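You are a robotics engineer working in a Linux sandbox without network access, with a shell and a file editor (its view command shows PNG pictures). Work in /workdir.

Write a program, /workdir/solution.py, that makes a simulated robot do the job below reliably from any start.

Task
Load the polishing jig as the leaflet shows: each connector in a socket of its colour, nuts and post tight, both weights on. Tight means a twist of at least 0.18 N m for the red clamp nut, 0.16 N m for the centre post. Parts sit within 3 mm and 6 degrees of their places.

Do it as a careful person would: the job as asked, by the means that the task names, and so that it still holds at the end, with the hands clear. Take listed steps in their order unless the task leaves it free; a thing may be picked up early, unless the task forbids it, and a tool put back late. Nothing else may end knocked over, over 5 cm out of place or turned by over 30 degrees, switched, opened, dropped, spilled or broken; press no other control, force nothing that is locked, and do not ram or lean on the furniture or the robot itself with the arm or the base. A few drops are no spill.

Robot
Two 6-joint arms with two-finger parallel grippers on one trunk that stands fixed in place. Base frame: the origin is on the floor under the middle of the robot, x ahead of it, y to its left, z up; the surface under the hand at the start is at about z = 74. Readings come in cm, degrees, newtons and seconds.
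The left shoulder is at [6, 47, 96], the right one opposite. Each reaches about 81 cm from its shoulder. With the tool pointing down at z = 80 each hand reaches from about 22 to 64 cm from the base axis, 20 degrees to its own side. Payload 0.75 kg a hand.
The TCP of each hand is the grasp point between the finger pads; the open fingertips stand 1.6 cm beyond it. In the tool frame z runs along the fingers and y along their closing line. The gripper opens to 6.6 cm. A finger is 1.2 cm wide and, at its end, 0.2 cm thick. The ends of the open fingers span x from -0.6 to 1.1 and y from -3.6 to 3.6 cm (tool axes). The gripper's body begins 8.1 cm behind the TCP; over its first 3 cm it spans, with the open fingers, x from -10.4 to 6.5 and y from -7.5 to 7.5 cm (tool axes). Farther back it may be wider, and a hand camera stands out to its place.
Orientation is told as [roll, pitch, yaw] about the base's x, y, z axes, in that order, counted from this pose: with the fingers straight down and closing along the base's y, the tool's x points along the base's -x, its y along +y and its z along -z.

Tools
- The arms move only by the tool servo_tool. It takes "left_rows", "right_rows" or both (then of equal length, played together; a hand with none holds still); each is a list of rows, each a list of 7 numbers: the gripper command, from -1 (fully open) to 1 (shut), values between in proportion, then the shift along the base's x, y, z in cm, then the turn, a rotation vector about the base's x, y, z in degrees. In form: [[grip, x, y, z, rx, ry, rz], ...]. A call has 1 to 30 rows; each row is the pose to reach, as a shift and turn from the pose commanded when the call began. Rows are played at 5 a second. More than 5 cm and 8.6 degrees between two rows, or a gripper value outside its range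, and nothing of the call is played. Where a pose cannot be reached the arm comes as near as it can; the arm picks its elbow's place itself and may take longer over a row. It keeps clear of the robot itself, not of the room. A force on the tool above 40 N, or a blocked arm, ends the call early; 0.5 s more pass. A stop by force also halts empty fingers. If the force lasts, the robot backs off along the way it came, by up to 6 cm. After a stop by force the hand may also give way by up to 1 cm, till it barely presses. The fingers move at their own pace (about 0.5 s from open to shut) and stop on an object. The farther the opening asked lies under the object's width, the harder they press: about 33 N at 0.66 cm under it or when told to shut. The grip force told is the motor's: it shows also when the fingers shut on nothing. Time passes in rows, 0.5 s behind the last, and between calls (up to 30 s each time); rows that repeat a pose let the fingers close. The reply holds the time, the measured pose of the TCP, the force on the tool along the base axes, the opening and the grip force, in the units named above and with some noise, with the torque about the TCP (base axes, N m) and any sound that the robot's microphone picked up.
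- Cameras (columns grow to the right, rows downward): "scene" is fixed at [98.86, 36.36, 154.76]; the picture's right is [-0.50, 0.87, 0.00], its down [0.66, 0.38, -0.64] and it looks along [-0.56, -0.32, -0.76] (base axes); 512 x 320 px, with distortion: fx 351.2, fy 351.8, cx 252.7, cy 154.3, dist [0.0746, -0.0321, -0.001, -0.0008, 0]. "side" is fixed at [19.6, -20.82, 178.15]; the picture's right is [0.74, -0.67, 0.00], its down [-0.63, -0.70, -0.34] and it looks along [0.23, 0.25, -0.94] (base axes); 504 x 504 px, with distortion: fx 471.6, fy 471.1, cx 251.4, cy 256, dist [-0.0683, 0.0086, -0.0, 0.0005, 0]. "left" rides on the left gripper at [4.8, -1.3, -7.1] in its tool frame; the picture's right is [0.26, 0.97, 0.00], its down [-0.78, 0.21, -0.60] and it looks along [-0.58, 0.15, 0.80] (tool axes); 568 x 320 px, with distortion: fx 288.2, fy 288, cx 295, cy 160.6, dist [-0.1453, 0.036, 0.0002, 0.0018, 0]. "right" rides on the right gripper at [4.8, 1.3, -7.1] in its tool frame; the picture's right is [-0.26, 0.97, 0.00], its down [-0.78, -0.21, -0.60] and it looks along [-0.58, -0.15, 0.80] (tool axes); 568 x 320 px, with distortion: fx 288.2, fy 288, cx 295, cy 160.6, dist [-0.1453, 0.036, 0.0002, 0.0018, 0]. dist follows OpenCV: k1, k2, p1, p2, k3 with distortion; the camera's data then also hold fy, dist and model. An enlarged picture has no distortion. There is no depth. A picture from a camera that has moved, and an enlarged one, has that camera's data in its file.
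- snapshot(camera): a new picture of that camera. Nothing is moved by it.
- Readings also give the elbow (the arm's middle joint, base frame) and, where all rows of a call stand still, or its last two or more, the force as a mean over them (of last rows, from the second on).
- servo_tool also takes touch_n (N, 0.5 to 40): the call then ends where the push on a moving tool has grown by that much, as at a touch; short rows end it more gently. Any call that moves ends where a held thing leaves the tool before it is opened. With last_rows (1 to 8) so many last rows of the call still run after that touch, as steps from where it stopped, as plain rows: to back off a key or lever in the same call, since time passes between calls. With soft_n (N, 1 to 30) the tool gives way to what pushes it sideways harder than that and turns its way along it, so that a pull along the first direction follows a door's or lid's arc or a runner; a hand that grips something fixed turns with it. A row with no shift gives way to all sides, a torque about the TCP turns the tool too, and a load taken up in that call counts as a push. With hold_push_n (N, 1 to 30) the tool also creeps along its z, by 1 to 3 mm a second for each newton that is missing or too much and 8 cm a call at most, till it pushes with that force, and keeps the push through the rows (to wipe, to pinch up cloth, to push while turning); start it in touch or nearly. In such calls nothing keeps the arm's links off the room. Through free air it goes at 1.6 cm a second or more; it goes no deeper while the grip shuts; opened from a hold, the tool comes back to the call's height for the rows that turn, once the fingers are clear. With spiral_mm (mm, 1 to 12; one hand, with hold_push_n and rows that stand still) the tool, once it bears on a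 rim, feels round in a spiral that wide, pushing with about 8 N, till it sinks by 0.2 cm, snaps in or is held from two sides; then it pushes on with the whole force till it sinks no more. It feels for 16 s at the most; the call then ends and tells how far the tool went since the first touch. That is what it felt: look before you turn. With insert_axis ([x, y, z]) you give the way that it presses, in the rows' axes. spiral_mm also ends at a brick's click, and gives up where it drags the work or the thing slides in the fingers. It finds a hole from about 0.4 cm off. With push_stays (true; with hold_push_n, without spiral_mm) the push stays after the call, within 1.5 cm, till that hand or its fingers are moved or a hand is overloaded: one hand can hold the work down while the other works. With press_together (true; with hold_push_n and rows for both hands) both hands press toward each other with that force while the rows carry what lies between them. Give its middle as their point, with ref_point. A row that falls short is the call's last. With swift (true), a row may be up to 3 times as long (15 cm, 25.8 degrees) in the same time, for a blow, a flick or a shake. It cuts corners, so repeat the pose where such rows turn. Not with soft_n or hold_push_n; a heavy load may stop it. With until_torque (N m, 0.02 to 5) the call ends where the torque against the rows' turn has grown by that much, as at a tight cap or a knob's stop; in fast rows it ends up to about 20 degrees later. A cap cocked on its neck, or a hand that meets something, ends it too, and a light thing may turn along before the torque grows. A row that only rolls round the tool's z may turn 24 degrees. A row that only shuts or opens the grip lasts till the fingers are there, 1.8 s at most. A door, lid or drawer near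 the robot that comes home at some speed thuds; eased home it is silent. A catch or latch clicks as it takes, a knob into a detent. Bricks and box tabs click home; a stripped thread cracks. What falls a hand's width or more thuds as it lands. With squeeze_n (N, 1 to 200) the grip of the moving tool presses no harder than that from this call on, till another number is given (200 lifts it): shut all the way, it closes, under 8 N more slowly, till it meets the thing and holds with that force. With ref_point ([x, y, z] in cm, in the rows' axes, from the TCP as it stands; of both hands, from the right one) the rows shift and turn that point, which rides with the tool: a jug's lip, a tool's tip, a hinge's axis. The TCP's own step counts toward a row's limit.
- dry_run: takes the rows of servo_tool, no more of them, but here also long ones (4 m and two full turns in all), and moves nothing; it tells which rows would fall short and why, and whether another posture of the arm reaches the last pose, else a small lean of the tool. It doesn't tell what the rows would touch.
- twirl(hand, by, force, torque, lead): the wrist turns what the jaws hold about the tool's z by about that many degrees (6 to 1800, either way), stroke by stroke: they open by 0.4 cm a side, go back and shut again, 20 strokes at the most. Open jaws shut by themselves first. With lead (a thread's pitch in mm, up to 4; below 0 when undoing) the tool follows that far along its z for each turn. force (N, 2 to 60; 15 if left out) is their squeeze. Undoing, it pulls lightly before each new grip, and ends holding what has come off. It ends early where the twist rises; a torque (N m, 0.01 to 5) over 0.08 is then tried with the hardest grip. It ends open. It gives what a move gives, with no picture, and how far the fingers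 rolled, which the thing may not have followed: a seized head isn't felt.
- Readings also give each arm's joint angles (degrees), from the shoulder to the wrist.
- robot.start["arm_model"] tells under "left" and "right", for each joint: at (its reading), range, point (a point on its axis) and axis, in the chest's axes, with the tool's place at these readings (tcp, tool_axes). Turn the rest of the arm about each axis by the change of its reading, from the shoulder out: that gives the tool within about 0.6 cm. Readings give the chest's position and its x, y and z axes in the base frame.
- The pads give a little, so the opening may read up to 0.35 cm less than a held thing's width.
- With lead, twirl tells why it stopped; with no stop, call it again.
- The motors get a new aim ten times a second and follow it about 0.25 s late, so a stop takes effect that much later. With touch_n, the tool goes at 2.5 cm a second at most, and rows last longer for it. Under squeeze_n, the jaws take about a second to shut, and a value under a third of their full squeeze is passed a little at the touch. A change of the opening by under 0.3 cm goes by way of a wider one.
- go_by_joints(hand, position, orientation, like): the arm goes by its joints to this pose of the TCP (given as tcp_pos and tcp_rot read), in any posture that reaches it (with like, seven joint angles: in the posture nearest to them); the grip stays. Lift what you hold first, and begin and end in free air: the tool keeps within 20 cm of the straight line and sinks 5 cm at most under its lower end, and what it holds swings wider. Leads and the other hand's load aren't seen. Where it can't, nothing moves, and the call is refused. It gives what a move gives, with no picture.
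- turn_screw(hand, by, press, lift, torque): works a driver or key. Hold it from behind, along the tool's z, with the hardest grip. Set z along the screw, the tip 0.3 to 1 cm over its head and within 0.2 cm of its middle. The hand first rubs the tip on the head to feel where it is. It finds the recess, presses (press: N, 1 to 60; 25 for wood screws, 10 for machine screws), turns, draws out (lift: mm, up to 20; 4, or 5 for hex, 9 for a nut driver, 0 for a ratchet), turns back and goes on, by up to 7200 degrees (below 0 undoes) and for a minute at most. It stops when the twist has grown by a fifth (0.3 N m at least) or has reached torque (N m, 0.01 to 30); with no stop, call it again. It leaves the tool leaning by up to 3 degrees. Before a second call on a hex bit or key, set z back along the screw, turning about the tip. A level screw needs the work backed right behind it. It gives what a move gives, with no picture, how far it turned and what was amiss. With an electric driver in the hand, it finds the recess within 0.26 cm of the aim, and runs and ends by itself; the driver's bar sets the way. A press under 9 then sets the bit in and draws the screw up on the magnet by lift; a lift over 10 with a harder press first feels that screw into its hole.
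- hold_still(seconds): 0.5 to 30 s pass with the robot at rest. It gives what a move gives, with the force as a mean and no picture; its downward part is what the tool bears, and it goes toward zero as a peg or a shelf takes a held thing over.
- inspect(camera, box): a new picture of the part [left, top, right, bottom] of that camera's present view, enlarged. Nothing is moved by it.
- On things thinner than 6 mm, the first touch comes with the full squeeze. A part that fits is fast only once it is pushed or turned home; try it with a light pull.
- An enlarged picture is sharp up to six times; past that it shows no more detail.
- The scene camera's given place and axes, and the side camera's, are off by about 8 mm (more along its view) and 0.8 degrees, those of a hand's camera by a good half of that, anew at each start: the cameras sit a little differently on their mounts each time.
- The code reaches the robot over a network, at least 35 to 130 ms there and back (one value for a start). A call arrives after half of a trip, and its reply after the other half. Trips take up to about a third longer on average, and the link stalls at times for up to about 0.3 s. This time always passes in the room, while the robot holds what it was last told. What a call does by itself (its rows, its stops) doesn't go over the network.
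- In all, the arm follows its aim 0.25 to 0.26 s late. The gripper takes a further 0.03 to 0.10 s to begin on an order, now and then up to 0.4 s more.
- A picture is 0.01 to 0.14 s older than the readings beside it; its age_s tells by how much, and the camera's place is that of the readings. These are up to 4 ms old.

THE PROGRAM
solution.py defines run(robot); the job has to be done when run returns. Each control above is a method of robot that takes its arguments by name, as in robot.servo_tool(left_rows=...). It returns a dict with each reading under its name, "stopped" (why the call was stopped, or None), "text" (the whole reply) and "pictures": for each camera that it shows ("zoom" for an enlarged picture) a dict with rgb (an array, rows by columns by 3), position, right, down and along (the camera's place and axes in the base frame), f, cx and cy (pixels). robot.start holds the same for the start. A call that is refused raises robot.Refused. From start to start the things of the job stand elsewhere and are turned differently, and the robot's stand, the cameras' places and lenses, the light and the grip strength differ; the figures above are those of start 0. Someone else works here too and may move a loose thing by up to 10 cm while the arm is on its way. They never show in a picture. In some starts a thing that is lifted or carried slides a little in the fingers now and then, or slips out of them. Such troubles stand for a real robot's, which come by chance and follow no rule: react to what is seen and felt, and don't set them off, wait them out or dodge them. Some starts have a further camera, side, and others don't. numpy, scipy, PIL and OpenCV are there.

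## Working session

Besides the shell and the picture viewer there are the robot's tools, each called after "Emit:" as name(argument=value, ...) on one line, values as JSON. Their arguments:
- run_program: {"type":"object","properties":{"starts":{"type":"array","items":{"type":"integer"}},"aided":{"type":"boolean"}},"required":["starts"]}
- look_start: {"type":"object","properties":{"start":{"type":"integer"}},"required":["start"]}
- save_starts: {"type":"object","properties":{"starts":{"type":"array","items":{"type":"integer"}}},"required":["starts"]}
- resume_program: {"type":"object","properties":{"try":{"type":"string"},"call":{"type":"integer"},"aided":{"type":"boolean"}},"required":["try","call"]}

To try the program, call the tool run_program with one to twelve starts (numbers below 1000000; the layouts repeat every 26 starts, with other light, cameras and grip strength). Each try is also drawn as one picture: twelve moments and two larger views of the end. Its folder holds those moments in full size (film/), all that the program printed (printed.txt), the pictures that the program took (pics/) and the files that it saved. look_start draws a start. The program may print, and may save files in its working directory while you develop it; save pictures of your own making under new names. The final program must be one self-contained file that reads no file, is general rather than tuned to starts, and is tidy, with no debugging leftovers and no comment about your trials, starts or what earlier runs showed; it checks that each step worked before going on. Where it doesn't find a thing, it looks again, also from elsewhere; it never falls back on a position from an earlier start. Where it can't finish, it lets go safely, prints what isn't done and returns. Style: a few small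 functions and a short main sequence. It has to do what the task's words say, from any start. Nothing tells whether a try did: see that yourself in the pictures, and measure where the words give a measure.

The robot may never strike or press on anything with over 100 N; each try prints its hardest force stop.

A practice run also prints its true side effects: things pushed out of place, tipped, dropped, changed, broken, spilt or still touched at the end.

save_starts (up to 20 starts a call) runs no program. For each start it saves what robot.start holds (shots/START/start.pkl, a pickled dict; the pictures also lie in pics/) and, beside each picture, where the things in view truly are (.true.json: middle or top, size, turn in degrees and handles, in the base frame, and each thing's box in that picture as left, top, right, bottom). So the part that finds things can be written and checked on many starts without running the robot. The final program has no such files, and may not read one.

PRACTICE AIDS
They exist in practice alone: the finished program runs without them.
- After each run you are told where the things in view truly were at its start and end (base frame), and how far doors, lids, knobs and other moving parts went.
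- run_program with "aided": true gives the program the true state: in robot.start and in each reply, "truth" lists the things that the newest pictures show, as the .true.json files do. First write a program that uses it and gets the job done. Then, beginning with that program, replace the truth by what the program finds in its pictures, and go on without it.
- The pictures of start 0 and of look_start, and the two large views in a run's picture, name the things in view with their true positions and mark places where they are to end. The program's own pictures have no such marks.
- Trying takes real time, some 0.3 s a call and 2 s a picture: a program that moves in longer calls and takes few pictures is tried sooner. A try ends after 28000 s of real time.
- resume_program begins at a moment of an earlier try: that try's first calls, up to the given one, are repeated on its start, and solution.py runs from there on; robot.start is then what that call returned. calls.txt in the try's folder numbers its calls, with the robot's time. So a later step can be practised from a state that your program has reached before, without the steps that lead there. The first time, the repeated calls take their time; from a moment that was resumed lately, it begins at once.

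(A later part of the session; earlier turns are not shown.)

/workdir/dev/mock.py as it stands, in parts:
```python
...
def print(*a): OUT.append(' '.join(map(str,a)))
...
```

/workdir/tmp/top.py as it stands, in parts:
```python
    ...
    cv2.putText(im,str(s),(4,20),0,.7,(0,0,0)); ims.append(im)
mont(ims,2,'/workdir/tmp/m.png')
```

Emit:
run_program(starts=[100,101,102,103,104,105,106,107,108,109], aided=false)

```text
start 100: the program ran to its end; ended at 2032 s after 1395 calls; force stops 0; side effects: none; picture: runs/032_start100/film.png
truly, at the start (base frame, cm): blue stub connector middle [49.4, 16.8, 76.9], turned -82.0 degrees; blue stub connector middle [53.8, 13.7, 76.9], turned -82.0 degrees; clamp bar middle [69.1, 28.1, 74.4], turned 104.0 degrees; beige stub connector middle [49.9, 13.2, 76.9], turned -82.0 degrees; beige stub connector middle [52.9, 20.9, 76.9], turned -82.0 degrees; clamp bar middle [40.9, 25.8, 74.4], turned -158.0 degrees; teal stub connector middle [48.9, 20.3, 76.9], turned -82.0 degrees; teal stub connector middle [53.4, 17.3, 76.9], turned -82.0 degrees; clamp bar middle [59.4, 33.1, 74.4], turned -63.0 degrees; ring weight middle [35.7, -31.2, 74.7], turned 79.0 degrees; ring weight middle [63.5, -25.3, 74.7], turned -12.0 degrees; red clamp nut middle [61.2, -17.6, 75.4], turned 175.0 degrees; red clamp nut middle [52.8, -35.1, 75.4], turned 78.0 degrees; red clamp nut middle [42.9, -40.1, 75.4], turned 103.0 degrees; centre post middle [62.0, -5.3, 79.8], turned 165.0 degrees; nut board middle [44.5, -26.5, 74.6], turned -90.0 degrees
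truly, at the end (base frame, cm): blue stub connector middle [54.7, -4.9, 78.5], turned -90.0 degrees; blue stub connector middle [54.8, -1.2, 78.5], turned -91.0 degrees; clamp bar middle [49.0, -6.2, 79.1], turned 149.0 degrees; beige stub connector middle [47.5, -0.6, 78.5], turned 29.0 degrees; beige stub connector middle [50.9, 1.2, 78.5], turned -151.0 degrees; clamp bar middle [54.8, -3.0, 79.1], turned 90.0 degrees; teal stub connector middle [47.4, -5.3, 78.5], turned -31.0 degrees; teal stub connector middle [50.7, -7.2, 78.5], turned -31.0 degrees; clamp bar middle [49.2, 0.3, 79.1], turned -151.0 degrees; ring weight middle [51.1, -3.0, 84.7], turned -10.0 degrees; ring weight middle [51.0, -2.9, 86.1], turned 34.0 degrees; red clamp nut middle [49.0, -6.3, 80.9], turned 148.0 degrees; red clamp nut middle [49.2, 0.3, 80.9], turned 40.0 degrees; red clamp nut middle [54.8, -3.1, 80.9], turned 34.0 degrees; centre post middle [51.0, -3.0, 82.0], turned 170.0 degrees; nut board middle [44.5, -26.5, 74.6], turned -90.0 degrees
The jig is loaded.

start 101: the program ran to its end; ended at 2308 s after 1436 calls; force stops 0; side effects: none; picture: runs/032_start101/film.png
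truly, at the start (base frame, cm): blue stub connector middle [50.5, 23.9, 76.9], turned -93.0 degrees; blue stub connector middle [54.2, 20.1, 76.9], turned -93.0 degrees; clamp bar middle [39.3, 4.8, 74.4], turned 137.0 degrees; beige stub connector middle [50.3, 20.3, 76.9], turned -93.0 degrees; beige stub connector middle [54.7, 27.2, 76.9], turned -93.0 degrees; clamp bar middle [61.1, 36.4, 74.4], turned 160.0 degrees; teal stub connector middle [50.7, 27.5, 76.9], turned -93.0 degrees; teal stub connector middle [54.5, 23.7, 76.9], turned -93.0 degrees; clamp bar middle [36.0, 10.9, 74.4], turned -22.0 degrees; ring weight middle [59.4, -23.9, 74.7], turned -127.0 degrees; ring weight middle [70.6, -21.3, 74.7], turned -139.0 degrees; red clamp nut middle [36.7, -8.2, 75.4], turned 91.0 degrees; red clamp nut middle [35.1, -27.0, 75.4], turned -18.0 degrees; red clamp nut middle [55.0, -12.6, 75.7], turned 169.0 degrees; centre post middle [38.2, -16.1, 79.8], turned 145.0 degrees; nut board middle [49.5, -21.5, 74.6], turned -90.0 degrees
truly, at the end (base frame, cm): blue stub connector middle [59.7, 0.0, 78.5], turned -91.0 degrees; blue stub connector middle [59.8, 3.8, 78.5], turned -91.0 degrees; clamp bar middle [54.2, 5.4, 79.1], turned -150.0 degrees; beige stub connector middle [52.5, 4.4, 78.5], turned -151.0 degrees; beige stub connector middle [55.8, 6.2, 78.5], turned -151.0 degrees; clamp bar middle [54.0, -1.3, 79.1], turned 149.0 degrees; teal stub connector middle [52.4, -0.3, 78.5], turned -33.0 degrees; teal stub connector middle [55.6, -2.2, 78.5], turned -31.0 degrees; clamp bar middle [59.8, 1.9, 79.1], turned 91.0 degrees; ring weight middle [56.1, 2.0, 84.7], turned -157.0 degrees; ring weight middle [56.0, 2.1, 86.1], turned -124.0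 degrees; red clamp nut middle [59.8, 1.9, 80.9], turned 125.0 degrees; red clamp nut middle [54.2, 5.3, 80.9], turned -88.0 degrees; red clamp nut middle [54.0, -1.3, 80.9], turned -110.0 degrees; centre post middle [56.0, 2.0, 82.0], turned 174.0 degrees; connector rack middle [52.3, 23.8, 74.7], turned -93.0 degrees
The jig is loaded.

start 102: the program ran to its end; ended at 2524 s after 1590 calls; force stops 0; side effects: none; picture: runs/032_start102/film.png
truly, at the start (base frame, cm): blue stub connector middle [53.1, 24.1, 76.9], turned -116.0 degrees; blue stub connector middle [55.2, 19.1, 76.9], turned -116.0 degrees; clamp bar middle [35.5, 17.1, 74.4], turned 157.0 degrees; beige stub connector middle [51.6, 20.8, 76.9], turned -116.0 degrees; beige stub connector middle [58.3, 25.6, 76.9], turned -116.0 degrees; clamp bar middle [46.1, 11.8, 74.4], turned 174.0 degrees; teal stub connector middle [54.7, 27.3, 76.9], turned -116.0 degrees; teal stub connector middle [56.7, 22.3, 76.9], turned -116.0 degrees; clamp bar middle [64.1, 8.9, 74.4], turned 119.0 degrees; ring weight middle [58.0, -35.1, 74.7], turned 23.0 degrees; ring weight middle [66.4, -36.0, 74.7], turned -15.0 degrees; red clamp nut middle [42.1, -42.0, 75.4], turned -90.0 degrees; red clamp nut middle [37.4, -16.3, 75.4], turned 47.0 degrees; red clamp nut middle [65.3, -20.3, 75.4], turned 32.0 degrees; centre post middle [35.4, -10.3, 79.8], turned -13.0 degrees; laser module middle [50.5, 84.5, 74.8], turned -90.0 degrees
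truly, at the end (base frame, cm): blue stub connector middle [59.8, -4.9, 78.5], turned -91.0 degrees; blue stub connector middle [59.9, -1.2, 78.5], turned -89.0 degrees; clamp bar middle [54.2, 0.3, 79.1], turned -153.0 degrees; beige stub connector middle [52.5, -0.6, 78.5], turned -151.0 degrees; beige stub connector middle [55.8, 1.2, 78.5], turned -152.0 degrees; clamp bar middle [59.8, -3.0, 79.1], turned -90.0 degrees; teal stub connector middle [52.4, -5.3, 78.5], turned 149.0 degrees; teal stub connector middle [55.6, -7.2, 78.5], turned 149.0 degrees; clamp bar middle [54.0, -6.2, 79.1], turned 148.0 degrees; ring weight middle [56.1, -3.0, 84.7], turned 7.0 degrees; ring weight middle [56.1, -3.0, 86.1], turned 29.0 degrees; red clamp nut middle [54.0, -6.3, 80.9], turned 124.0 degrees; red clamp nut middle [59.8, -3.1, 80.9], turned -26.0 degrees; red clamp nut middle [54.2, 0.3, 80.9], turned 3.0 degrees; centre post middle [56.0, -3.0, 82.0], turned -63.0 degrees; connector rack middle [54.8, 23.7, 74.7], turned -114.0 degrees
The jig is loaded.

start 103: the program ran to its end; ended at 2505 s after 1662 calls; force stops 0; side effects: none; picture: runs/032_start103/film.png
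truly, at the start (base frame, cm): blue stub connector middle [38.5, 21.6, 76.9], turned -89.0 degrees; blue stub connector middle [42.6, 18.1, 76.9], turned -89.0 degrees; clamp bar middle [62.5, 30.9, 74.4], turned 121.0 degrees; beige stub connector middle [38.6, 18.0, 76.9], turned -89.0 degrees; beige stub connector middle [42.4, 25.3, 76.9], turned -89.0 degrees; clamp bar middle [36.8, -1.1, 74.4], turned -61.0 degrees; teal stub connector middle [38.4, 25.2, 76.9], turned -89.0 degrees; teal stub connector middle [42.5, 21.7, 76.9], turned -89.0 degrees; clamp bar middle [31.1, 28.0, 74.4], turned 138.0 degrees; ring weight middle [62.4, -5.6, 74.7], turned 77.0 degrees; ring weight middle [69.3, -30.9, 74.7], turned 23.0 degrees; red clamp nut middle [62.9, 2.5, 75.4], turned 76.0 degrees; red clamp nut middle [41.2, -20.8, 76.0], turned 13.0 degrees; red clamp nut middle [59.9, -14.5, 75.4], turned 27.0 degrees; centre post middle [60.8, -24.9, 79.8], turned 60.0 degrees; connector rack middle [40.5, 21.6, 74.7], turned -89.0 degrees
truly, at the end (base frame, cm): blue stub connector middle [54.8, 3.8, 78.5], turned -91.0 degrees; blue stub connector middle [54.8, 0.1, 78.5], turned -91.0 degrees; clamp bar middle [54.8, 2.0, 79.1], turned 89.0 degrees; beige stub connector middle [47.5, 4.4, 78.5], turned 29.0 degrees; beige stub connector middle [50.8, 6.3, 78.5], turned 29.0 degrees; clamp bar middle [49.2, 5.4, 79.1], turned 30.0 degrees; teal stub connector middle [50.7, -2.2, 78.5], turned -31.0 degrees; teal stub connector middle [47.4, -0.2, 78.5], turned -31.0 degrees; clamp bar middle [49.0, -1.2, 79.1], turned -31.0 degrees; ring weight middle [51.1, 2.1, 86.1], turned 83.0 degrees; ring weight middle [51.1, 2.0, 84.7], turned 50.0 degrees; red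 clamp nut middle [54.8, 1.9, 80.9], turned 73.0 degrees; red clamp nut middle [49.2, 5.3, 80.9], turned -66.0 degrees; red clamp nut middle [49.0, -1.3, 80.9], turned 38.0 degrees; centre post middle [51.0, 2.0, 82.0], turned 149.0 degrees; nut board middle [43.1, -26.4, 74.6], turned -94.0 degrees
Trouble with a teal connector: it would not go on.
Trouble with a teal connector: it would not go on.
Trouble with a teal connector: it would not go on.
The jig is loaded.

start 104: the program ran to its end; ended at 1934 s after 1271 calls; force stops 0; side effects: none; picture: runs/032_start104/film.png
truly, at the start (base frame, cm): blue stub connector middle [44.1, 27.7, 76.9], turned -92.0 degrees; blue stub connector middle [48.0, 24.0, 76.9], turned -92.0 degrees; clamp bar middle [26.8, 18.7, 74.4], turned -125.0 degrees; beige stub connector middle [44.0, 24.1, 76.9], turned -92.0 degrees; beige stub connector middle [48.2, 31.2, 76.9], turned -92.0 degrees; clamp bar middle [62.1, 34.4, 74.4], turned -115.0 degrees; teal stub connector middle [44.2, 31.3, 76.9], turned -92.0 degrees; teal stub connector middle [48.1, 27.6, 76.9], turned -92.0 degrees; clamp bar middle [59.2, 19.3, 74.4], turned 163.0 degrees; ring weight middle [61.5, -21.2, 74.7], turned -85.0 degrees; ring weight middle [53.3, -37.1, 74.7], turned 66.0 degrees; red clamp nut middle [61.9, -4.7, 75.4], turned 28.0 degrees; red clamp nut middle [43.1, -34.7, 75.4], turned -76.0 degrees; red clamp nut middle [55.7, -9.3, 75.4], turned -154.0 degrees; centre post middle [34.7, -21.3, 79.8], turned -75.0 degrees; connector rack middle [46.1, 27.7, 74.7], turned -92.0 degrees
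truly, at the end (base frame, cm): blue stub connector middle [54.8, 0.1, 78.5], turned 89.0 degrees; blue stub connector middle [54.9, 3.8, 78.5], turned -91.0 degrees; clamp bar middle [54.9, 2.0, 79.1], turned -90.0 degrees; beige stub connector middle [47.5, 4.4, 78.5], turned 29.0 degrees; beige stub connector middle [50.9, 6.2, 78.5], turned 29.0 degrees; clamp bar middle [49.0, -1.2, 79.1], turned 151.0 degrees; teal stub connector middle [47.4, -0.3, 78.5], turned -31.0 degrees; teal stub connector middle [50.6, -2.2, 78.5], turned -31.0 degrees; clamp bar middle [49.3, 5.3, 79.1], turned -150.0 degrees; ring weight middle [51.0, 2.1, 86.1], turned -112.0 degrees; ring weight middle [51.0, 2.1, 84.7], turned 38.0 degrees; red clamp nut middle [54.8, 1.9, 80.9], turned -131.0 degrees; red clamp nut middle [49.2, 5.3, 80.9], turned 177.0 degrees; centre post middle [51.0, 2.0, 82.0], turned -110.0 degrees; connector rack middle [45.8, 27.7, 74.7], turned -91.0 degrees; nut board middle [44.5, -21.5, 74.6], turned -90.0 degrees
The jig is loaded.

start 105: the program ran to its end; ended at 2169 s after 1368 calls; force stops 0; side effects: none; picture: runs/032_start105/film.png
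truly, at the start (base frame, cm): blue stub connector middle [45.3, 26.6, 76.9], turned -90.0 degrees; blue stub connector middle [49.3, 23.0, 76.9], turned -90.0 degrees; clamp bar middle [29.0, 2.5, 74.4], turned -115.0 degrees; beige stub connector middle [45.3, 23.0, 76.9], turned -90.0 degrees; beige stub connector middle [49.2, 30.2, 76.9], turned -90.0 degrees; clamp bar middle [68.3, 27.6, 74.4], turned 21.0 degrees; teal stub connector middle [45.2, 30.2, 76.9], turned -90.0 degrees; teal stub connector middle [49.3, 26.6, 76.9], turned -90.0 degrees; clamp bar middle [62.8, 12.4, 74.4], turned 86.0 degrees; ring weight middle [33.4, -28.6, 74.7], turned 5.0 degrees; ring weight middle [50.2, -35.8, 74.7], turned -98.0 degrees; red clamp nut middle [63.7, -4.9, 75.4], turned 2.0 degrees; red clamp nut middle [52.6, -29.2, 75.4], turned -73.0 degrees; red clamp nut middle [39.2, -17.2, 75.4], turned -38.0 degrees; centre post middle [40.5, -4.2, 79.8], turned -179.0 degrees; connector rack middle [47.3, 26.6, 74.7], turned -90.0 degrees
truly, at the end (base frame, cm): blue stub connector middle [54.9, 3.8, 78.5], turned -91.0 degrees; blue stub connector middle [54.8, 0.1, 78.5], turned -91.0 degrees; clamp bar middle [54.9, 2.0, 79.1], turned -92.0 degrees; beige stub connector middle [50.8, 6.2, 78.5], turned 29.0 degrees; beige stub connector middle [47.5, 4.4, 78.5], turned 29.0 degrees; clamp bar middle [49.1, 5.3, 79.1], turned 30.0 degrees; teal stub connector middle [47.4, -0.3, 78.5], turned -31.0 degrees; teal stub connector middle [50.6, -2.2, 78.5], turned -31.0 degrees; clamp bar middle [49.0, -1.3, 79.1], turned 151.0 degrees; ring weight middle [51.0, 2.1, 86.1], turned -57.0 degrees; ring weight middle [51.1, 2.0, 84.7], turned -128.0 degrees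; red clamp nut middle [49.0, -1.3, 80.9], turned 40.0 degrees; red clamp nut middle [49.2, 5.3, 80.9], turned -124.0 degrees; red clamp nut middle [54.8, 1.9, 80.9], turned -176.0 degrees; centre post middle [51.0, 2.0, 82.0], turned -150.0 degrees; nut board middle [44.5, -21.5, 74.6], turned -90.0 degrees
The jig is loaded.

start 106: the program ran to its end; ended at 2113 s after 1368 calls; force stops 0; side effects: none; picture: runs/032_start106/film.png
truly, at the start (base frame, cm): blue stub connector middle [43.7, 32.4, 76.9], turned -127.0 degrees; blue stub connector middle [44.7, 27.1, 76.9], turned -127.0 degrees; clamp bar middle [59.8, 21.9, 74.4], turned -35.0 degrees; beige stub connector middle [41.5, 29.5, 76.9], turned -127.0 degrees; beige stub connector middle [49.0, 32.8, 76.9], turned -127.0 degrees; clamp bar middle [72.4, 40.2, 74.4], turned -13.0 degrees; teal stub connector middle [45.8, 35.2, 76.9], turned -127.0 degrees; teal stub connector middle [46.9, 30.0, 76.9], turned -127.0 degrees; clamp bar middle [61.2, 35.7, 74.4], turned 31.0 degrees; ring weight middle [36.5, -0.9, 74.7], turned 123.0 degrees; ring weight middle [61.1, -11.7, 74.7], turned 65.0 degrees; red clamp nut middle [33.5, -22.8, 75.4], turned 165.0 degrees; red clamp nut middle [33.8, 15.1, 75.4], turned -177.0 degrees; red clamp nut middle [53.6, -22.0, 75.4], turned 55.0 degrees; centre post middle [39.2, 17.6, 79.8], turned -62.0 degrees; jig plate middle [51.0, 7.0, 77.5], turned -90.0 degrees
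truly, at the end (base frame, cm): blue stub connector middle [54.8, 5.1, 78.5], turned -91.0 degrees; blue stub connector middle [54.9, 8.8, 78.5], turned -92.0 degrees; clamp bar middle [49.1, 10.4, 79.1], turned 29.0 degrees; beige stub connector middle [47.5, 9.4, 78.5], turned -151.0 degrees; beige stub connector middle [50.8, 11.2, 78.5], turned -151.0 degrees; clamp bar middle [49.1, 3.8, 79.1], turned -31.0 degrees; teal stub connector middle [47.4, 4.7, 78.5], turned -31.0 degrees; teal stub connector middle [50.7, 2.8, 78.5], turned -31.0 degrees; clamp bar middle [54.9, 7.0, 79.1], turned -90.0 degrees; ring weight middle [51.1, 7.0, 84.7], turned 105.0 degrees; ring weight middle [51.1, 7.0, 86.1], turned 58.0 degrees; red clamp nut middle [49.1, 3.7, 80.9], turned -53.0 degrees; red clamp nut middle [54.8, 6.9, 80.9], turned 64.0 degrees; red clamp nut middle [49.2, 10.3, 80.9], turned 5.0 degrees; centre post middle [51.0, 7.0, 82.0], turned -147.0 degrees; connector rack middle [45.0, 31.3, 74.7], turned -127.0 degrees
Trouble with the bar on the beige connectors: the part is not where it was.
The jig is loaded.

start 107: the program ran to its end; ended at 2108 s after 1346 calls; force stops 0; side effects: none; picture: runs/032_start107/film.png
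truly, at the start (base frame, cm): blue stub connector middle [41.8, 20.0, 76.9], turned -77.0 degrees; blue stub connector middle [46.5, 17.4, 76.9], turned -77.0 degrees; clamp bar middle [65.0, 38.8, 74.4], turned -33.0 degrees; beige stub connector middle [42.6, 16.5, 76.9], turned -77.0 degrees; beige stub connector middle [44.9, 24.4, 76.9], turned -77.0 degrees; clamp bar middle [69.1, 27.1, 74.4], turned -9.0 degrees; teal stub connector middle [41.0, 23.5, 76.9], turned -77.0 degrees; teal stub connector middle [45.7, 20.9, 76.9], turned -77.0 degrees; clamp bar middle [38.7, 31.8, 74.4], turned -169.0 degrees; ring weight middle [67.1, -34.6, 74.7], turned 143.0 degrees; ring weight middle [47.6, -39.6, 74.7], turned 2.0 degrees; red clamp nut middle [41.8, 4.8, 75.4], turned -64.0 degrees; red clamp nut middle [57.1, -9.8, 75.4], turned -64.0 degrees; red clamp nut middle [62.5, -9.1, 75.4], turned -78.0 degrees; centre post middle [55.1, -43.9, 79.8], turned -111.0 degrees; nut board middle [49.5, -21.5, 74.6], turned -90.0 degrees
truly, at the end (base frame, cm): blue stub connector middle [59.8, 0.1, 78.5], turned -91.0 degrees; blue stub connector middle [59.9, 3.8, 78.5], turned -91.0 degrees; clamp bar middle [54.2, 5.3, 79.1], turned -150.0 degrees; beige stub connector middle [55.8, 6.2, 78.5], turned -151.0 degrees; beige stub connector middle [52.5, 4.4, 78.5], turned 29.0 degrees; clamp bar middle [54.1, -1.2, 79.1], turned -30.0 degrees; teal stub connector middle [55.7, -2.2, 78.5], turned -31.0 degrees; teal stub connector middle [52.5, -0.3, 78.5], turned -31.0 degrees; clamp bar middle [59.9, 2.0, 79.1], turned -91.0 degrees; ring weight middle [56.1, 2.0, 86.1], turned 143.0 degrees; ring weight middle [56.1, 2.0, 84.7], turned -34.0 degrees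; red clamp nut middle [59.8, 1.9, 80.9], turned -110.0 degrees; red clamp nut middle [54.2, 5.3, 80.9], turned -90.0 degrees; red clamp nut middle [54.1, -1.3, 80.9], turned -87.0 degrees; centre post middle [56.0, 2.0, 82.0], turned -109.0 degrees; connector rack middle [44.0, 20.2, 74.7], turned -75.0 degrees
The jig is loaded.

start 108: the program ran to its end; ended at 1995 s after 1322 calls; force stops 0; side effects: none; picture: runs/032_start108/film.png
truly, at the start (base frame, cm): blue stub connector middle [49.1, 13.4, 76.9], turned -103.0 degrees; blue stub connector middle [52.1, 8.9, 76.9], turned -103.0 degrees; clamp bar middle [34.5, 11.4, 74.4], turned -7.0 degrees; beige stub connector middle [48.3, 9.9, 76.9], turned -103.0 degrees; beige stub connector middle [53.8, 16.0, 76.9], turned -103.0 degrees; clamp bar middle [32.3, 4.9, 74.4], turned 34.0 degrees; teal stub connector middle [49.9, 16.9, 76.9], turned -103.0 degrees; teal stub connector middle [53.0, 12.4, 76.9], turned -103.0 degrees; clamp bar middle [35.9, -5.2, 74.4], turned 10.0 degrees; ring weight middle [36.3, -20.0, 74.7], turned -43.0 degrees; ring weight middle [68.3, -37.0, 74.7], turned -120.0 degrees; red clamp nut middle [38.2, 4.6, 75.4], turned 99.0 degrees; red clamp nut middle [52.3, -42.6, 75.4], turned -64.0 degrees; red clamp nut middle [36.5, -27.8, 75.4], turned -67.0 degrees; centre post middle [60.2, -19.5, 79.8], turned -50.0 degrees; nut board middle [44.5, -31.5, 74.6], turned -90.0 degrees
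truly, at the end (base frame, cm): blue stub connector middle [54.8, -6.2, 78.5], turned -91.0 degrees; blue stub connector middle [54.8, -9.9, 78.5], turned -91.0 degrees; clamp bar middle [49.1, -11.2, 79.1], turned -32.0 degrees; beige stub connector middle [50.8, -3.7, 78.5], turned -151.0 degrees; beige stub connector middle [47.5, -5.6, 78.5], turned -151.0 degrees; clamp bar middle [49.1, -4.6, 79.1], turned 29.0 degrees; teal stub connector middle [47.5, -10.3, 78.5], turned 149.0 degrees; teal stub connector middle [50.7, -12.2, 78.5], turned 149.0 degrees; clamp bar middle [54.8, -8.0, 79.1], turned 90.0 degrees; ring weight middle [51.1, -8.0, 84.7], turned 39.0 degrees; ring weight middle [51.0, -7.9, 86.1], turned -70.0 degrees; red clamp nut middle [49.0, -11.3, 80.9], turned 21.0 degrees; red clamp nut middle [49.2, -4.7, 80.9], turned -122.0 degrees; red clamp nut middle [54.8, -8.1, 80.9], turned -154.0 degrees; centre post middle [51.0, -8.0, 82.0], turned -4.0 degrees; nut board middle [44.5, -31.5, 74.6], turned -90.0 degrees
The jig is loaded.

start 109: the program ran to its end; ended at 2119 s after 1408 calls; force stops 0; side effects: none; picture: runs/032_start109/film.png
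truly, at the start (base frame, cm): blue stub connector middle [48.8, 28.3, 76.9], turned -84.0 degrees; blue stub connector middle [53.1, 25.2, 76.9], turned -84.0 degrees; clamp bar middle [51.1, 16.1, 74.4], turned -73.0 degrees; beige stub connector middle [49.2, 24.8, 76.9], turned -84.0 degrees; beige stub connector middle [52.4, 32.3, 76.9], turned -84.0 degrees; clamp bar middle [42.0, 16.4, 74.4], turned -17.0 degrees; teal stub connector middle [48.4, 31.9, 76.9], turned -84.0 degrees; teal stub connector middle [52.8, 28.8, 76.9], turned -84.0 degrees; clamp bar middle [63.4, -7.5, 74.4], turned 77.0 degrees; ring weight middle [62.4, -29.8, 74.7], turned -124.0 degrees; ring weight middle [51.7, -34.1, 74.7], turned -160.0 degrees; red clamp nut middle [38.2, -28.2, 75.4], turned 120.0 degrees; red clamp nut middle [63.0, -40.3, 75.4], turned 129.0 degrees; red clamp nut middle [73.2, -21.1, 75.4], turned -167.0 degrees; centre post middle [37.4, 0.7, 79.8], turned 112.0 degrees; nut board middle [44.5, -21.5, 74.6], turned -90.0 degrees
truly, at the end (base frame, cm): blue stub connector middle [54.8, 0.1, 78.5], turned -91.0 degrees; blue stub connector middle [54.9, 3.9, 78.5], turned -91.0 degrees; clamp bar middle [49.2, 5.4, 79.1], turned 30.0 degrees; beige stub connector middle [50.8, 6.2, 78.5], turned 29.0 degrees; beige stub connector middle [47.5, 4.4, 78.5], turned -151.0 degrees; clamp bar middle [54.8, 2.0, 79.1], turned -90.0 degrees; teal stub connector middle [47.4, -0.3, 78.5], turned -31.0 degrees; teal stub connector middle [50.7, -2.2, 78.5], turned -31.0 degrees; clamp bar middle [49.0, -1.2, 79.1], turned 150.0 degrees; ring weight middle [51.0, 2.1, 86.1], turned -45.0 degrees; ring weight middle [51.0, 2.1, 84.7], turned 174.0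 degrees; red clamp nut middle [49.2, 5.3, 80.9], turned 69.0 degrees; red clamp nut middle [54.8, 1.9, 80.9], turned 116.0 degrees; red clamp nut middle [49.0, -1.3, 80.9], turned -117.0 degrees; centre post middle [51.0, 2.0, 82.0], turned 94.0 degrees; nut board middle [44.5, -21.5, 74.6], turned -90.0 degrees
The jig is loaded.
```

View /workdir/runs/032_start104/film.png

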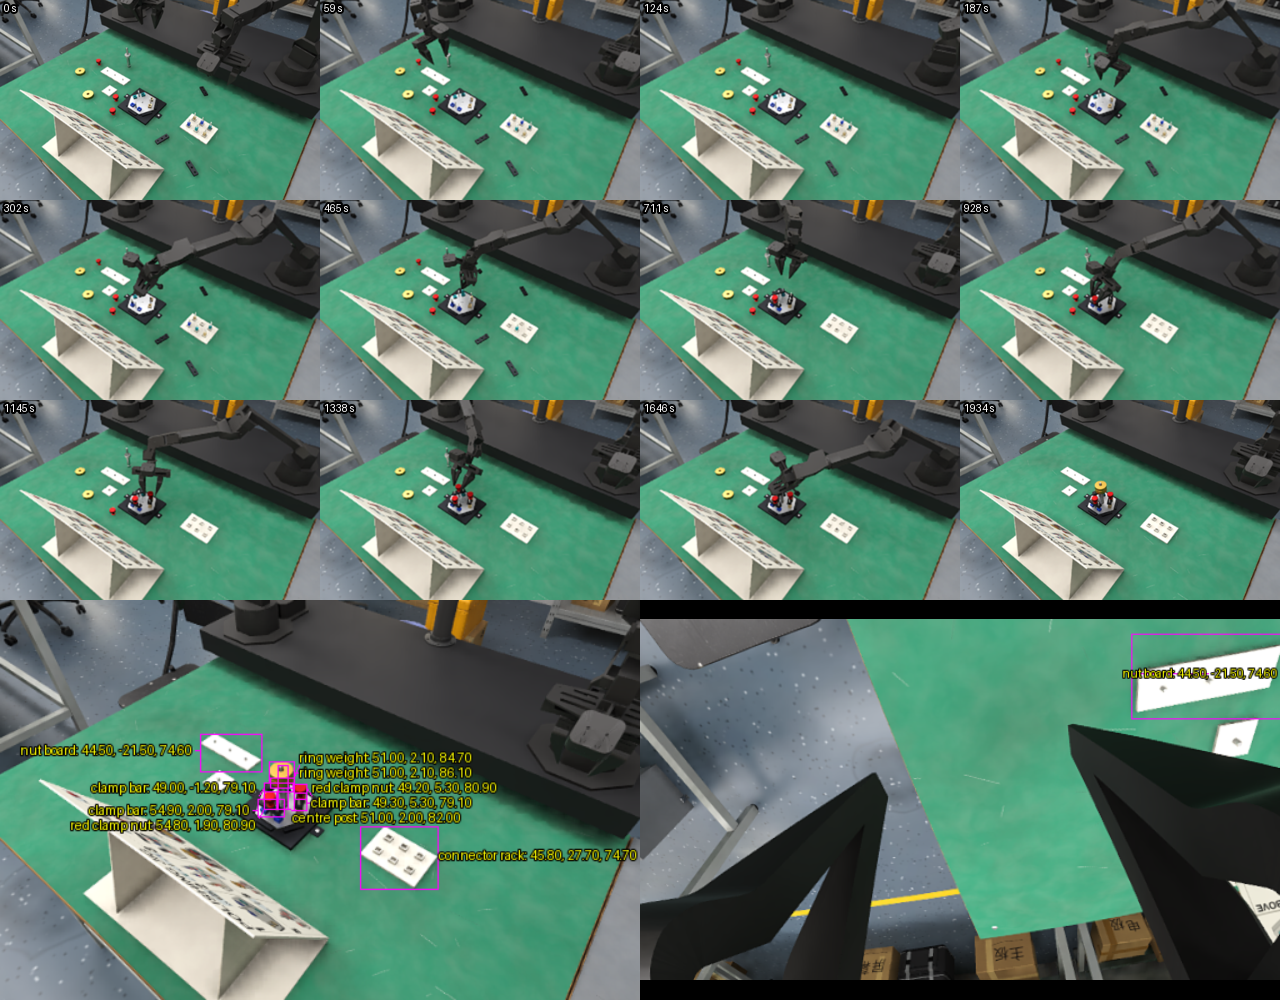

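View /workdir/runs/032_start103/film.png

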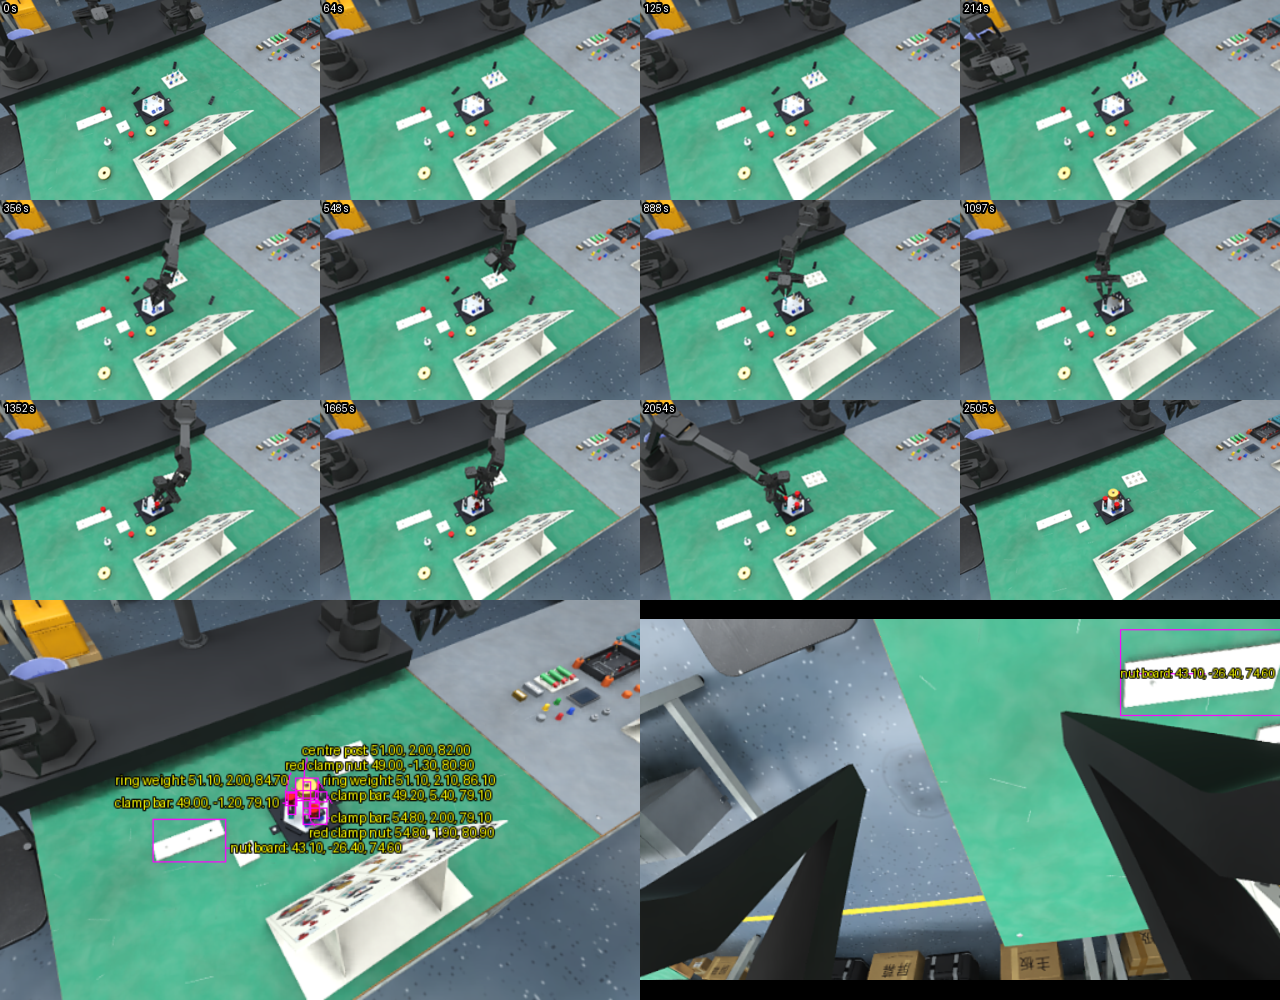

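```bash
cd /workdir; ls runs/032_start103 runs/032_start103/film; ls runs/032_start103/pics | wc -l; df -h . | tail -1; head -5 runs/032_start103/calls.txt | cut -c1-300
```

```text
runs/032_start103:
calls.txt
film
film.png
pics
printed.txt
solution.py

runs/032_start103/film:
00_0s.png
01_64s.png
02_125s.png
03_214s.png
04_356s.png
05_548s.png
06_888s.png
07_1097s.png
08_1352s.png
09_1665s.png
10_2054s.png
11_2505s.png
918
/dev/vda        252G   13G   69G  16% /
1 1.5 s go_by_joints
2 3.5 s go_by_joints
3 4.5 s servo_tool
4 8.2 s servo_tool
5 8.3 s inspect
```

```bash
cd /workdir && ls runs/032_start103/pics | sed -n '200,420p' | grep png | tr '\n' ' '; echo; awk '$2>520 && $2<900' runs/032_start103/calls.txt | awk '{printf "%s:%s%s ", $1,int($2),substr($4,1,1)}'; echo; ls runs/032_start104/pics | grep png | tail -30 | tr '\n' ' '
```

```text
1243_zoom.png 124_zoom.png 1283_zoom.png 1284_zoom.png 1285_zoom.png 129_zoom.png 1300_zoom.png 1301_zoom.png 1302_zoom.png 1306_zoom.png 1308_zoom.png 130_zoom.png 1314_zoom.png 1316_zoom.png 1318_zoom.png 1319_zoom.png 131_zoom.png 1320_zoom.png 1327_zoom.png 1328_zoom.png 132_zoom.png 1330_zoom.png 1331_zoom.png 1334_zoom.png 1335_zoom.png 1336_zoom.png 1341_zoom.png 1343_zoom.png 1355_zoom.png 1356_zoom.png 1357_zoom.png 135_zoom.png 136_zoom.png 1382_zoom.png 1383_zoom.png 1384_zoom.png 139_zoom.png 1416_zoom.png 1417_zoom.png 1418_zoom.png 143_zoom.png 1444_zoom.png 1445_zoom.png 1446_zoom.png 144_zoom.png 1478_zoom.png 1479_zoom.png 147_zoom.png 1480_zoom.png 1489_zoom.png 1490_zoom.png 1491_zoom.png 1495_zoom.png 1497_zoom.png 1502_zoom.png 1505_zoom.png 1507_zoom.png 1508_zoom.png 1509_zoom.png 150_zoom.png 1517_zoom.png 1518_zoom.png 1520_zoom.png 1521_zoom.png 1524_zoom.png 1525_zoom.png 1526_zoom.png 152_zoom.png 1530_zoom.png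 1532_zoom.png 1544_zoom.png 1545_zoom.png 1546_zoom.png 155_zoom.png 1571_zoom.png 1572_zoom.png 1573_zoom.png 158_zoom.png 1605_zoom.png 1606_zoom.png 1607_zoom.png 160_zoom.png 1636_zoom.png 1637_zoom.png 1638_zoom.png 1647_zoom.png 1648_zoom.png 1649_zoom.png 1653_zoom.png 1655_zoom.png 1659_zoom.png 165_zoom.png 1661_zoom.png 1663_zoom.png 1664_zoom.png 1665_zoom.png 1674_zoom.png 1675_zoom.png 167_zoom.png 1689_zoom.png 1690_zoom.png 1691_zoom.png 1694_zoom.png 1696_zoom.png 169_zoom.png 1700_zoom.png 1702_zoom.png 1704_zoom.png 1705_zoom.png 1706_zoom.png 1713_zoom.png 
335:520s 336:521s 337:522s 338:523s 339:524s 340:525s 341:525s 342:526s 343:527s 344:528s 345:528i 346:528i 347:530s 348:530s 349:531s 350:532s 351:533s 352:534s 353:537s 354:537i 355:537i 356:537i 357:542s 358:548s 359:551s 360:551i 361:551i 362:553s 363:553i 364:555s 365:556s 366:557s 367:559s 368:559i 369:560i 370:566s 371:568s 372:568i 373:570s 374:571i 375:571i 376:571i 377:572s 378:573s 379:574s 380:575s 381:576s 382:576i 383:576i 384:578s 385:579s 386:580s 387:581s 388:582s 389:582s 390:583s 391:584s 392:585s 393:588s 394:588i 395:588i 396:588i 397:591s 398:598s 399:599s 400:599i 401:599i 402:601s 403:601i 404:603s 405:604s 406:606s 407:607i 408:607i 409:614s 410:617s 411:617i 412:621s 413:621i 414:621i 415:622i 416:624s 417:625g 418:632s 419:632i 420:634s 421:635s 422:636s 423:637s 424:638s 425:640s 426:640i 427:646s 428:646g 429:647g 430:649s 431:652s 432:653i 433:653i 434:653i 435:653i 436:660s 437:666s 438:672s 439:672i 440:674s 441:674i 442:676s 443:677s 444:678s 445:679s 446:681s 447:681i 448:686s 449:686i 450:690s 451:690i 452:690i 453:691i 454:692s 455:693s 456:694s 457:695s 458:695s 459:696i 460:696i 461:697s 462:698i 463:698i 464:699s 465:700s 466:701s 467:702s 468:703s 469:704s 470:705s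 471:705s 472:706s 473:707s 474:708s 475:709s 476:709i 477:709i 478:711s 479:711i 480:711i 481:713s 482:714s 483:714i 484:714i 485:716s 486:716s 487:717s 488:718s 489:719s 490:719i 491:720i 492:722s 493:723g 494:731s 495:731i 496:733s 497:733s 498:734s 499:735s 500:736s 501:737s 502:740s 503:740i 504:746s 505:747g 506:747g 507:749s 508:753s 509:753i 510:753i 511:753i 512:753i 513:759s 514:765s 515:770s 516:770i 517:772s 518:772i 519:774s 520:776s 521:778s 522:778i 523:783s 524:783i 525:787s 526:787i 527:787i 528:787i 529:789s 530:790s 531:791s 532:791s 533:792s 534:793s 535:793i 536:793i 537:795s 538:796s 539:797s 540:797i 541:797i 542:798s 543:799s 544:800s 545:801s 546:801i 547:801i 548:803s 549:803i 550:803i 551:804s 552:805s 553:806s 554:807s 555:808s 556:809s 557:810s 558:810s 559:810i 560:811i 561:812s 562:812i 563:812i 564:814s 565:815s 566:816s 567:817s 568:818s 569:818s 570:819s 571:820s 572:821s 573:821i 574:821i 575:823s 576:823s 577:824s 578:825s 579:826s 580:827s 581:827i 582:828i 583:829s 584:830s 585:831s 586:832s 587:833s 588:834s 589:834s 590:835i 591:835i 592:836s 593:836i 594:836i 595:838s 596:839s 597:840s 598:840s 599:841i 600:841i 601:842s 602:843s 603:844s 604:845i 605:845i 606:846s 607:847s 608:848s 609:849s 610:850s 611:851s 612:851i 613:851i 614:853s 615:853i 616:853i 617:855s 618:856s 619:857s 620:858s 621:859s 622:860s 623:861s 624:862s 625:862i 626:862i 627:863s 628:864i 629:864i 630:865s 631:866s 632:867s 633:868s 634:869s 635:869s 636:869i 637:870i 638:871s 639:871i 640:872i 641:873s 642:874s 643:875s 644:876s 645:877s 646:878s 647:878i 648:878i 649:879s 650:880s 651:881s 652:882s 653:882s 654:883s 655:885s 656:885i 657:885i 658:888s 659:889g 660:896s 661:896i 662:898s 663:899s 
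867_zoom.png 868_zoom.png 900_zoom.png 901_zoom.png 902_zoom.png 911_zoom.png 912_zoom.png 913_zoom.png 917_zoom.png 919_zoom.png 929_zoom.png 931_zoom.png 933_zoom.png 934_zoom.png 935_zoom.png 942_zoom.png 943_zoom.png 945_zoom.png 946_zoom.png 949_zoom.png 950_zoom.png 951_zoom.png 954_zoom.png 956_zoom.png 969_zoom.png 970_zoom.png 971_zoom.png 996_zoom.png 997_zoom.png 998_zoom.png 
```

```bash
cd /workdir && cat > tmp/mont_pics.py <<'E'
import sys,cv2,numpy as np,glob,os
run=sys.argv[1]; ids=eval(sys.argv[2]); cols=int(sys.argv[3]) if len(sys.argv)>3 else 4
have=sorted(int(os.path.basename(p).split('_')[0]) for p in glob.glob(f'/workdir/runs/{run}/pics/*_zoom.png'))
ids=[i for i in have if i in set(ids)]
W,H=1600//cols,int(1600//cols*.75); tiles=[]
for i in ids:
    im=cv2.imread(f'/workdir/runs/{run}/pics/{i:03d}_zoom.png'); s=min(W/im.shape[1],H/im.shape[0]); im=cv2.resize(im,None,fx=s,fy=s,interpolation=cv2.INTER_AREA)
    t=np.zeros((H,W,3),np.uint8); t[:im.shape[0],:im.shape[1]]=im[:H,:W]; cv2.putText(t,str(i),(4,16),0,.6,(0,255,255),2); tiles.append(t)
while len(tiles)%cols: tiles.append(np.zeros((H,W,3),np.uint8))
cv2.imwrite('/workdir/tmp/m.png',np.vstack([np.hstack(tiles[k:k+cols]) for k in range(0,len(tiles),cols)])); print(ids)
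E
ls runs/032_start104/pics | grep png | sort -n | tail -42 | tr '\n' ' '; python3 tmp/mont_pics.py 032_start104 'range(1245,1400)' 5
```

```text
1128_zoom.png 1132_zoom.png 1134_zoom.png 1147_zoom.png 1148_zoom.png 1149_zoom.png 1180_zoom.png 1181_zoom.png 1182_zoom.png 1208_zoom.png 1209_zoom.png 1210_zoom.png 1244_zoom.png 1245_zoom.png 1246_zoom.png 1252_zoom.png 1253_zoom.png 1254_zoom.png 1259_zoom.png 1261_zoom.png 1265_zoom.png 1268_zoom.png 1270_zoom.png 1271_zoom.png 1272_zoom.png 1279_zoom.png 1280_zoom.png 1296_zoom.png 1297_zoom.png 1298_zoom.png 1301_zoom.png 1303_zoom.png 1307_zoom.png 1309_zoom.png 1311_zoom.png 1312_zoom.png 1313_zoom.png 1317_zoom.png 1318_zoom.png 1331_zoom.png 1332_zoom.png 1333_zoom.png [1245, 1246, 1252, 1253, 1254, 1259, 1261, 1265, 1268, 1270, 1271, 1272, 1279, 1280, 1296, 1297, 1298, 1301, 1303, 1307, 1309, 1311, 1312, 1313, 1317, 1318, 1331, 1332, 1333]
```

View /workdir/tmp/m.png

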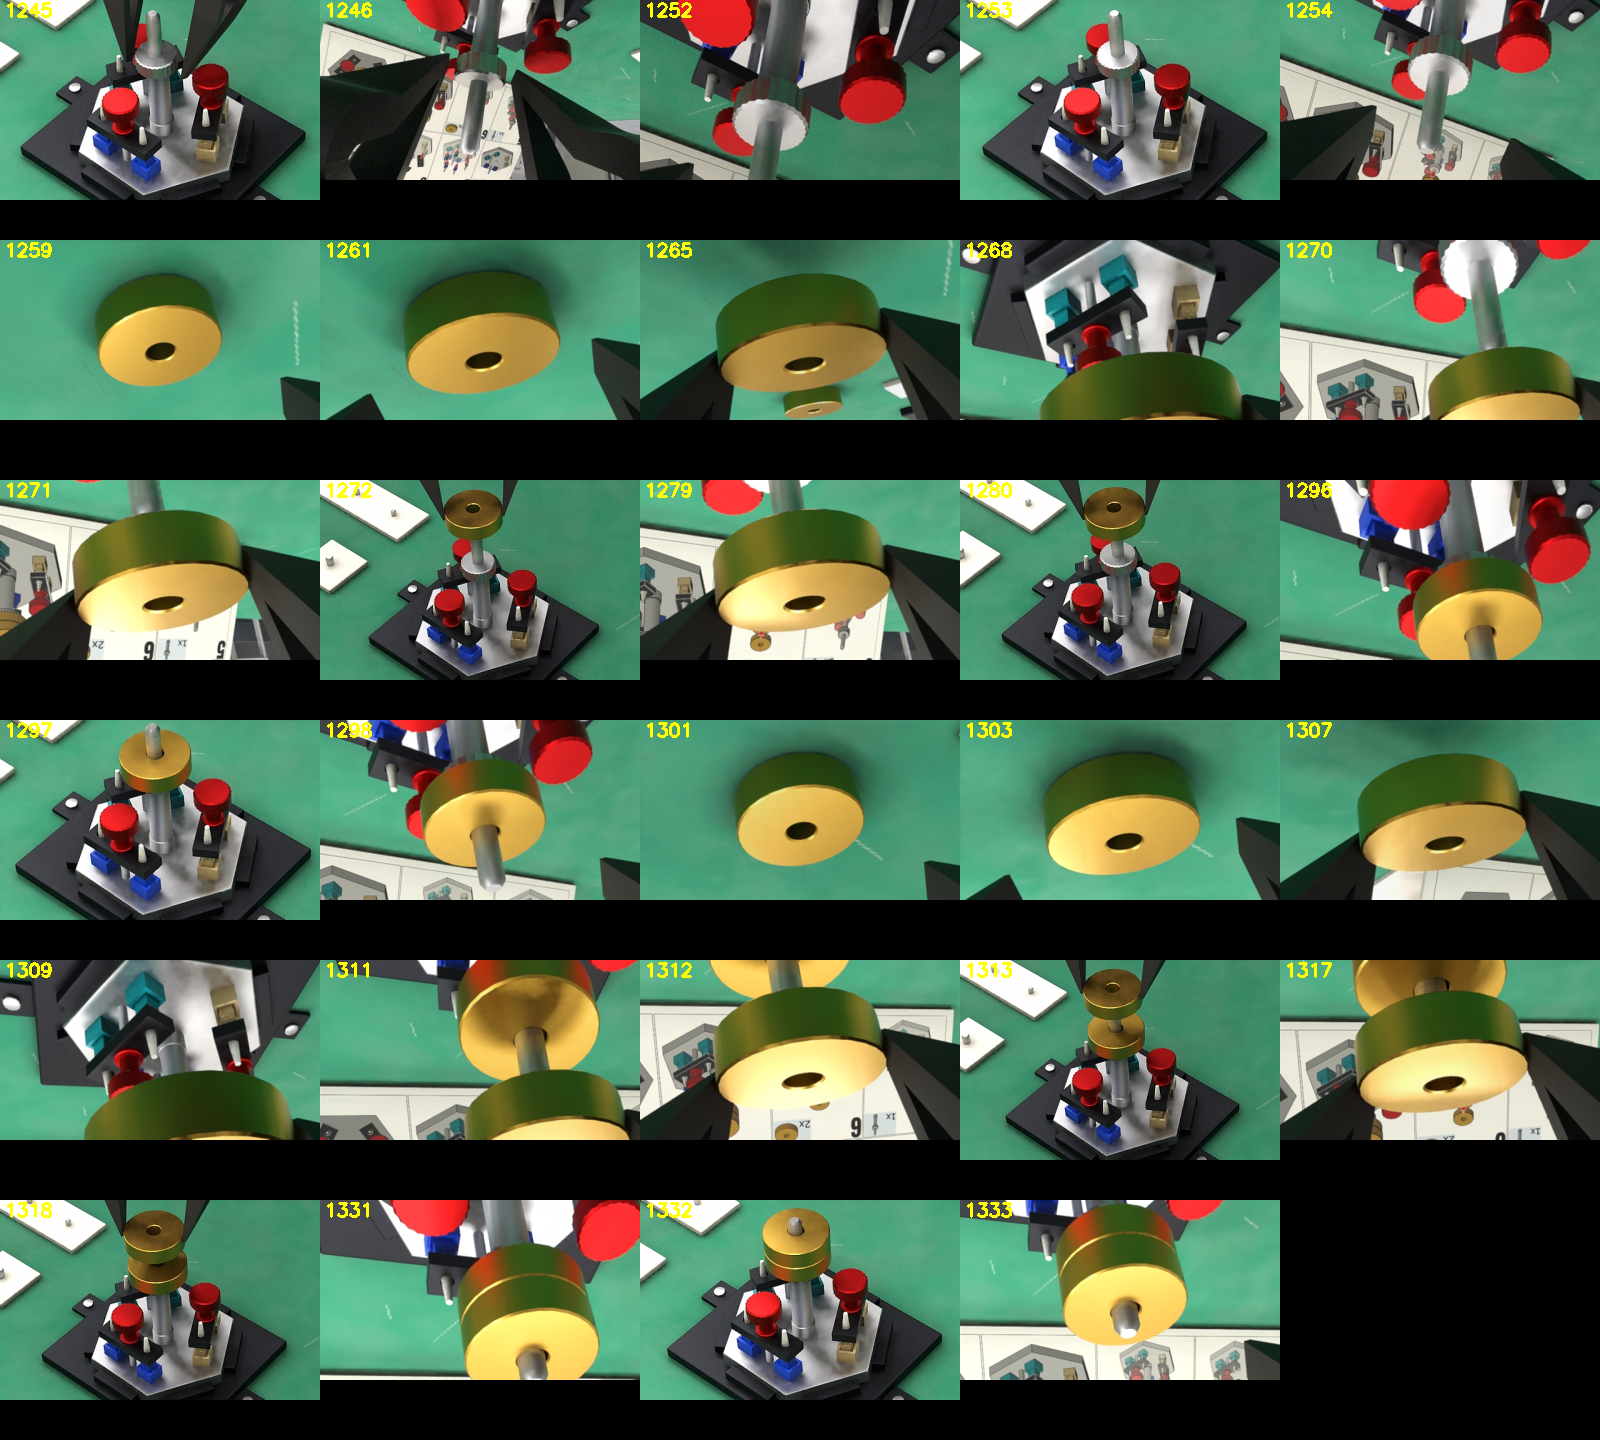

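```bash
cd /workdir && python3 tmp/mont_pics.py 032_start103 'range(425,600)' 8
```

```text
[435, 436, 437, 441, 442, 444, 448, 449, 453, 455, 456, 457, 461, 468, 475, 476, 477, 478, 482, 484, 491, 493, 495, 496, 497, 503, 504, 506, 507, 520, 521, 523, 524, 527, 528, 535, 536, 540, 548, 554, 555, 556, 557, 562, 564, 568, 570, 572, 573, 574, 581, 582, 586, 587, 593, 594, 596, 597]
```

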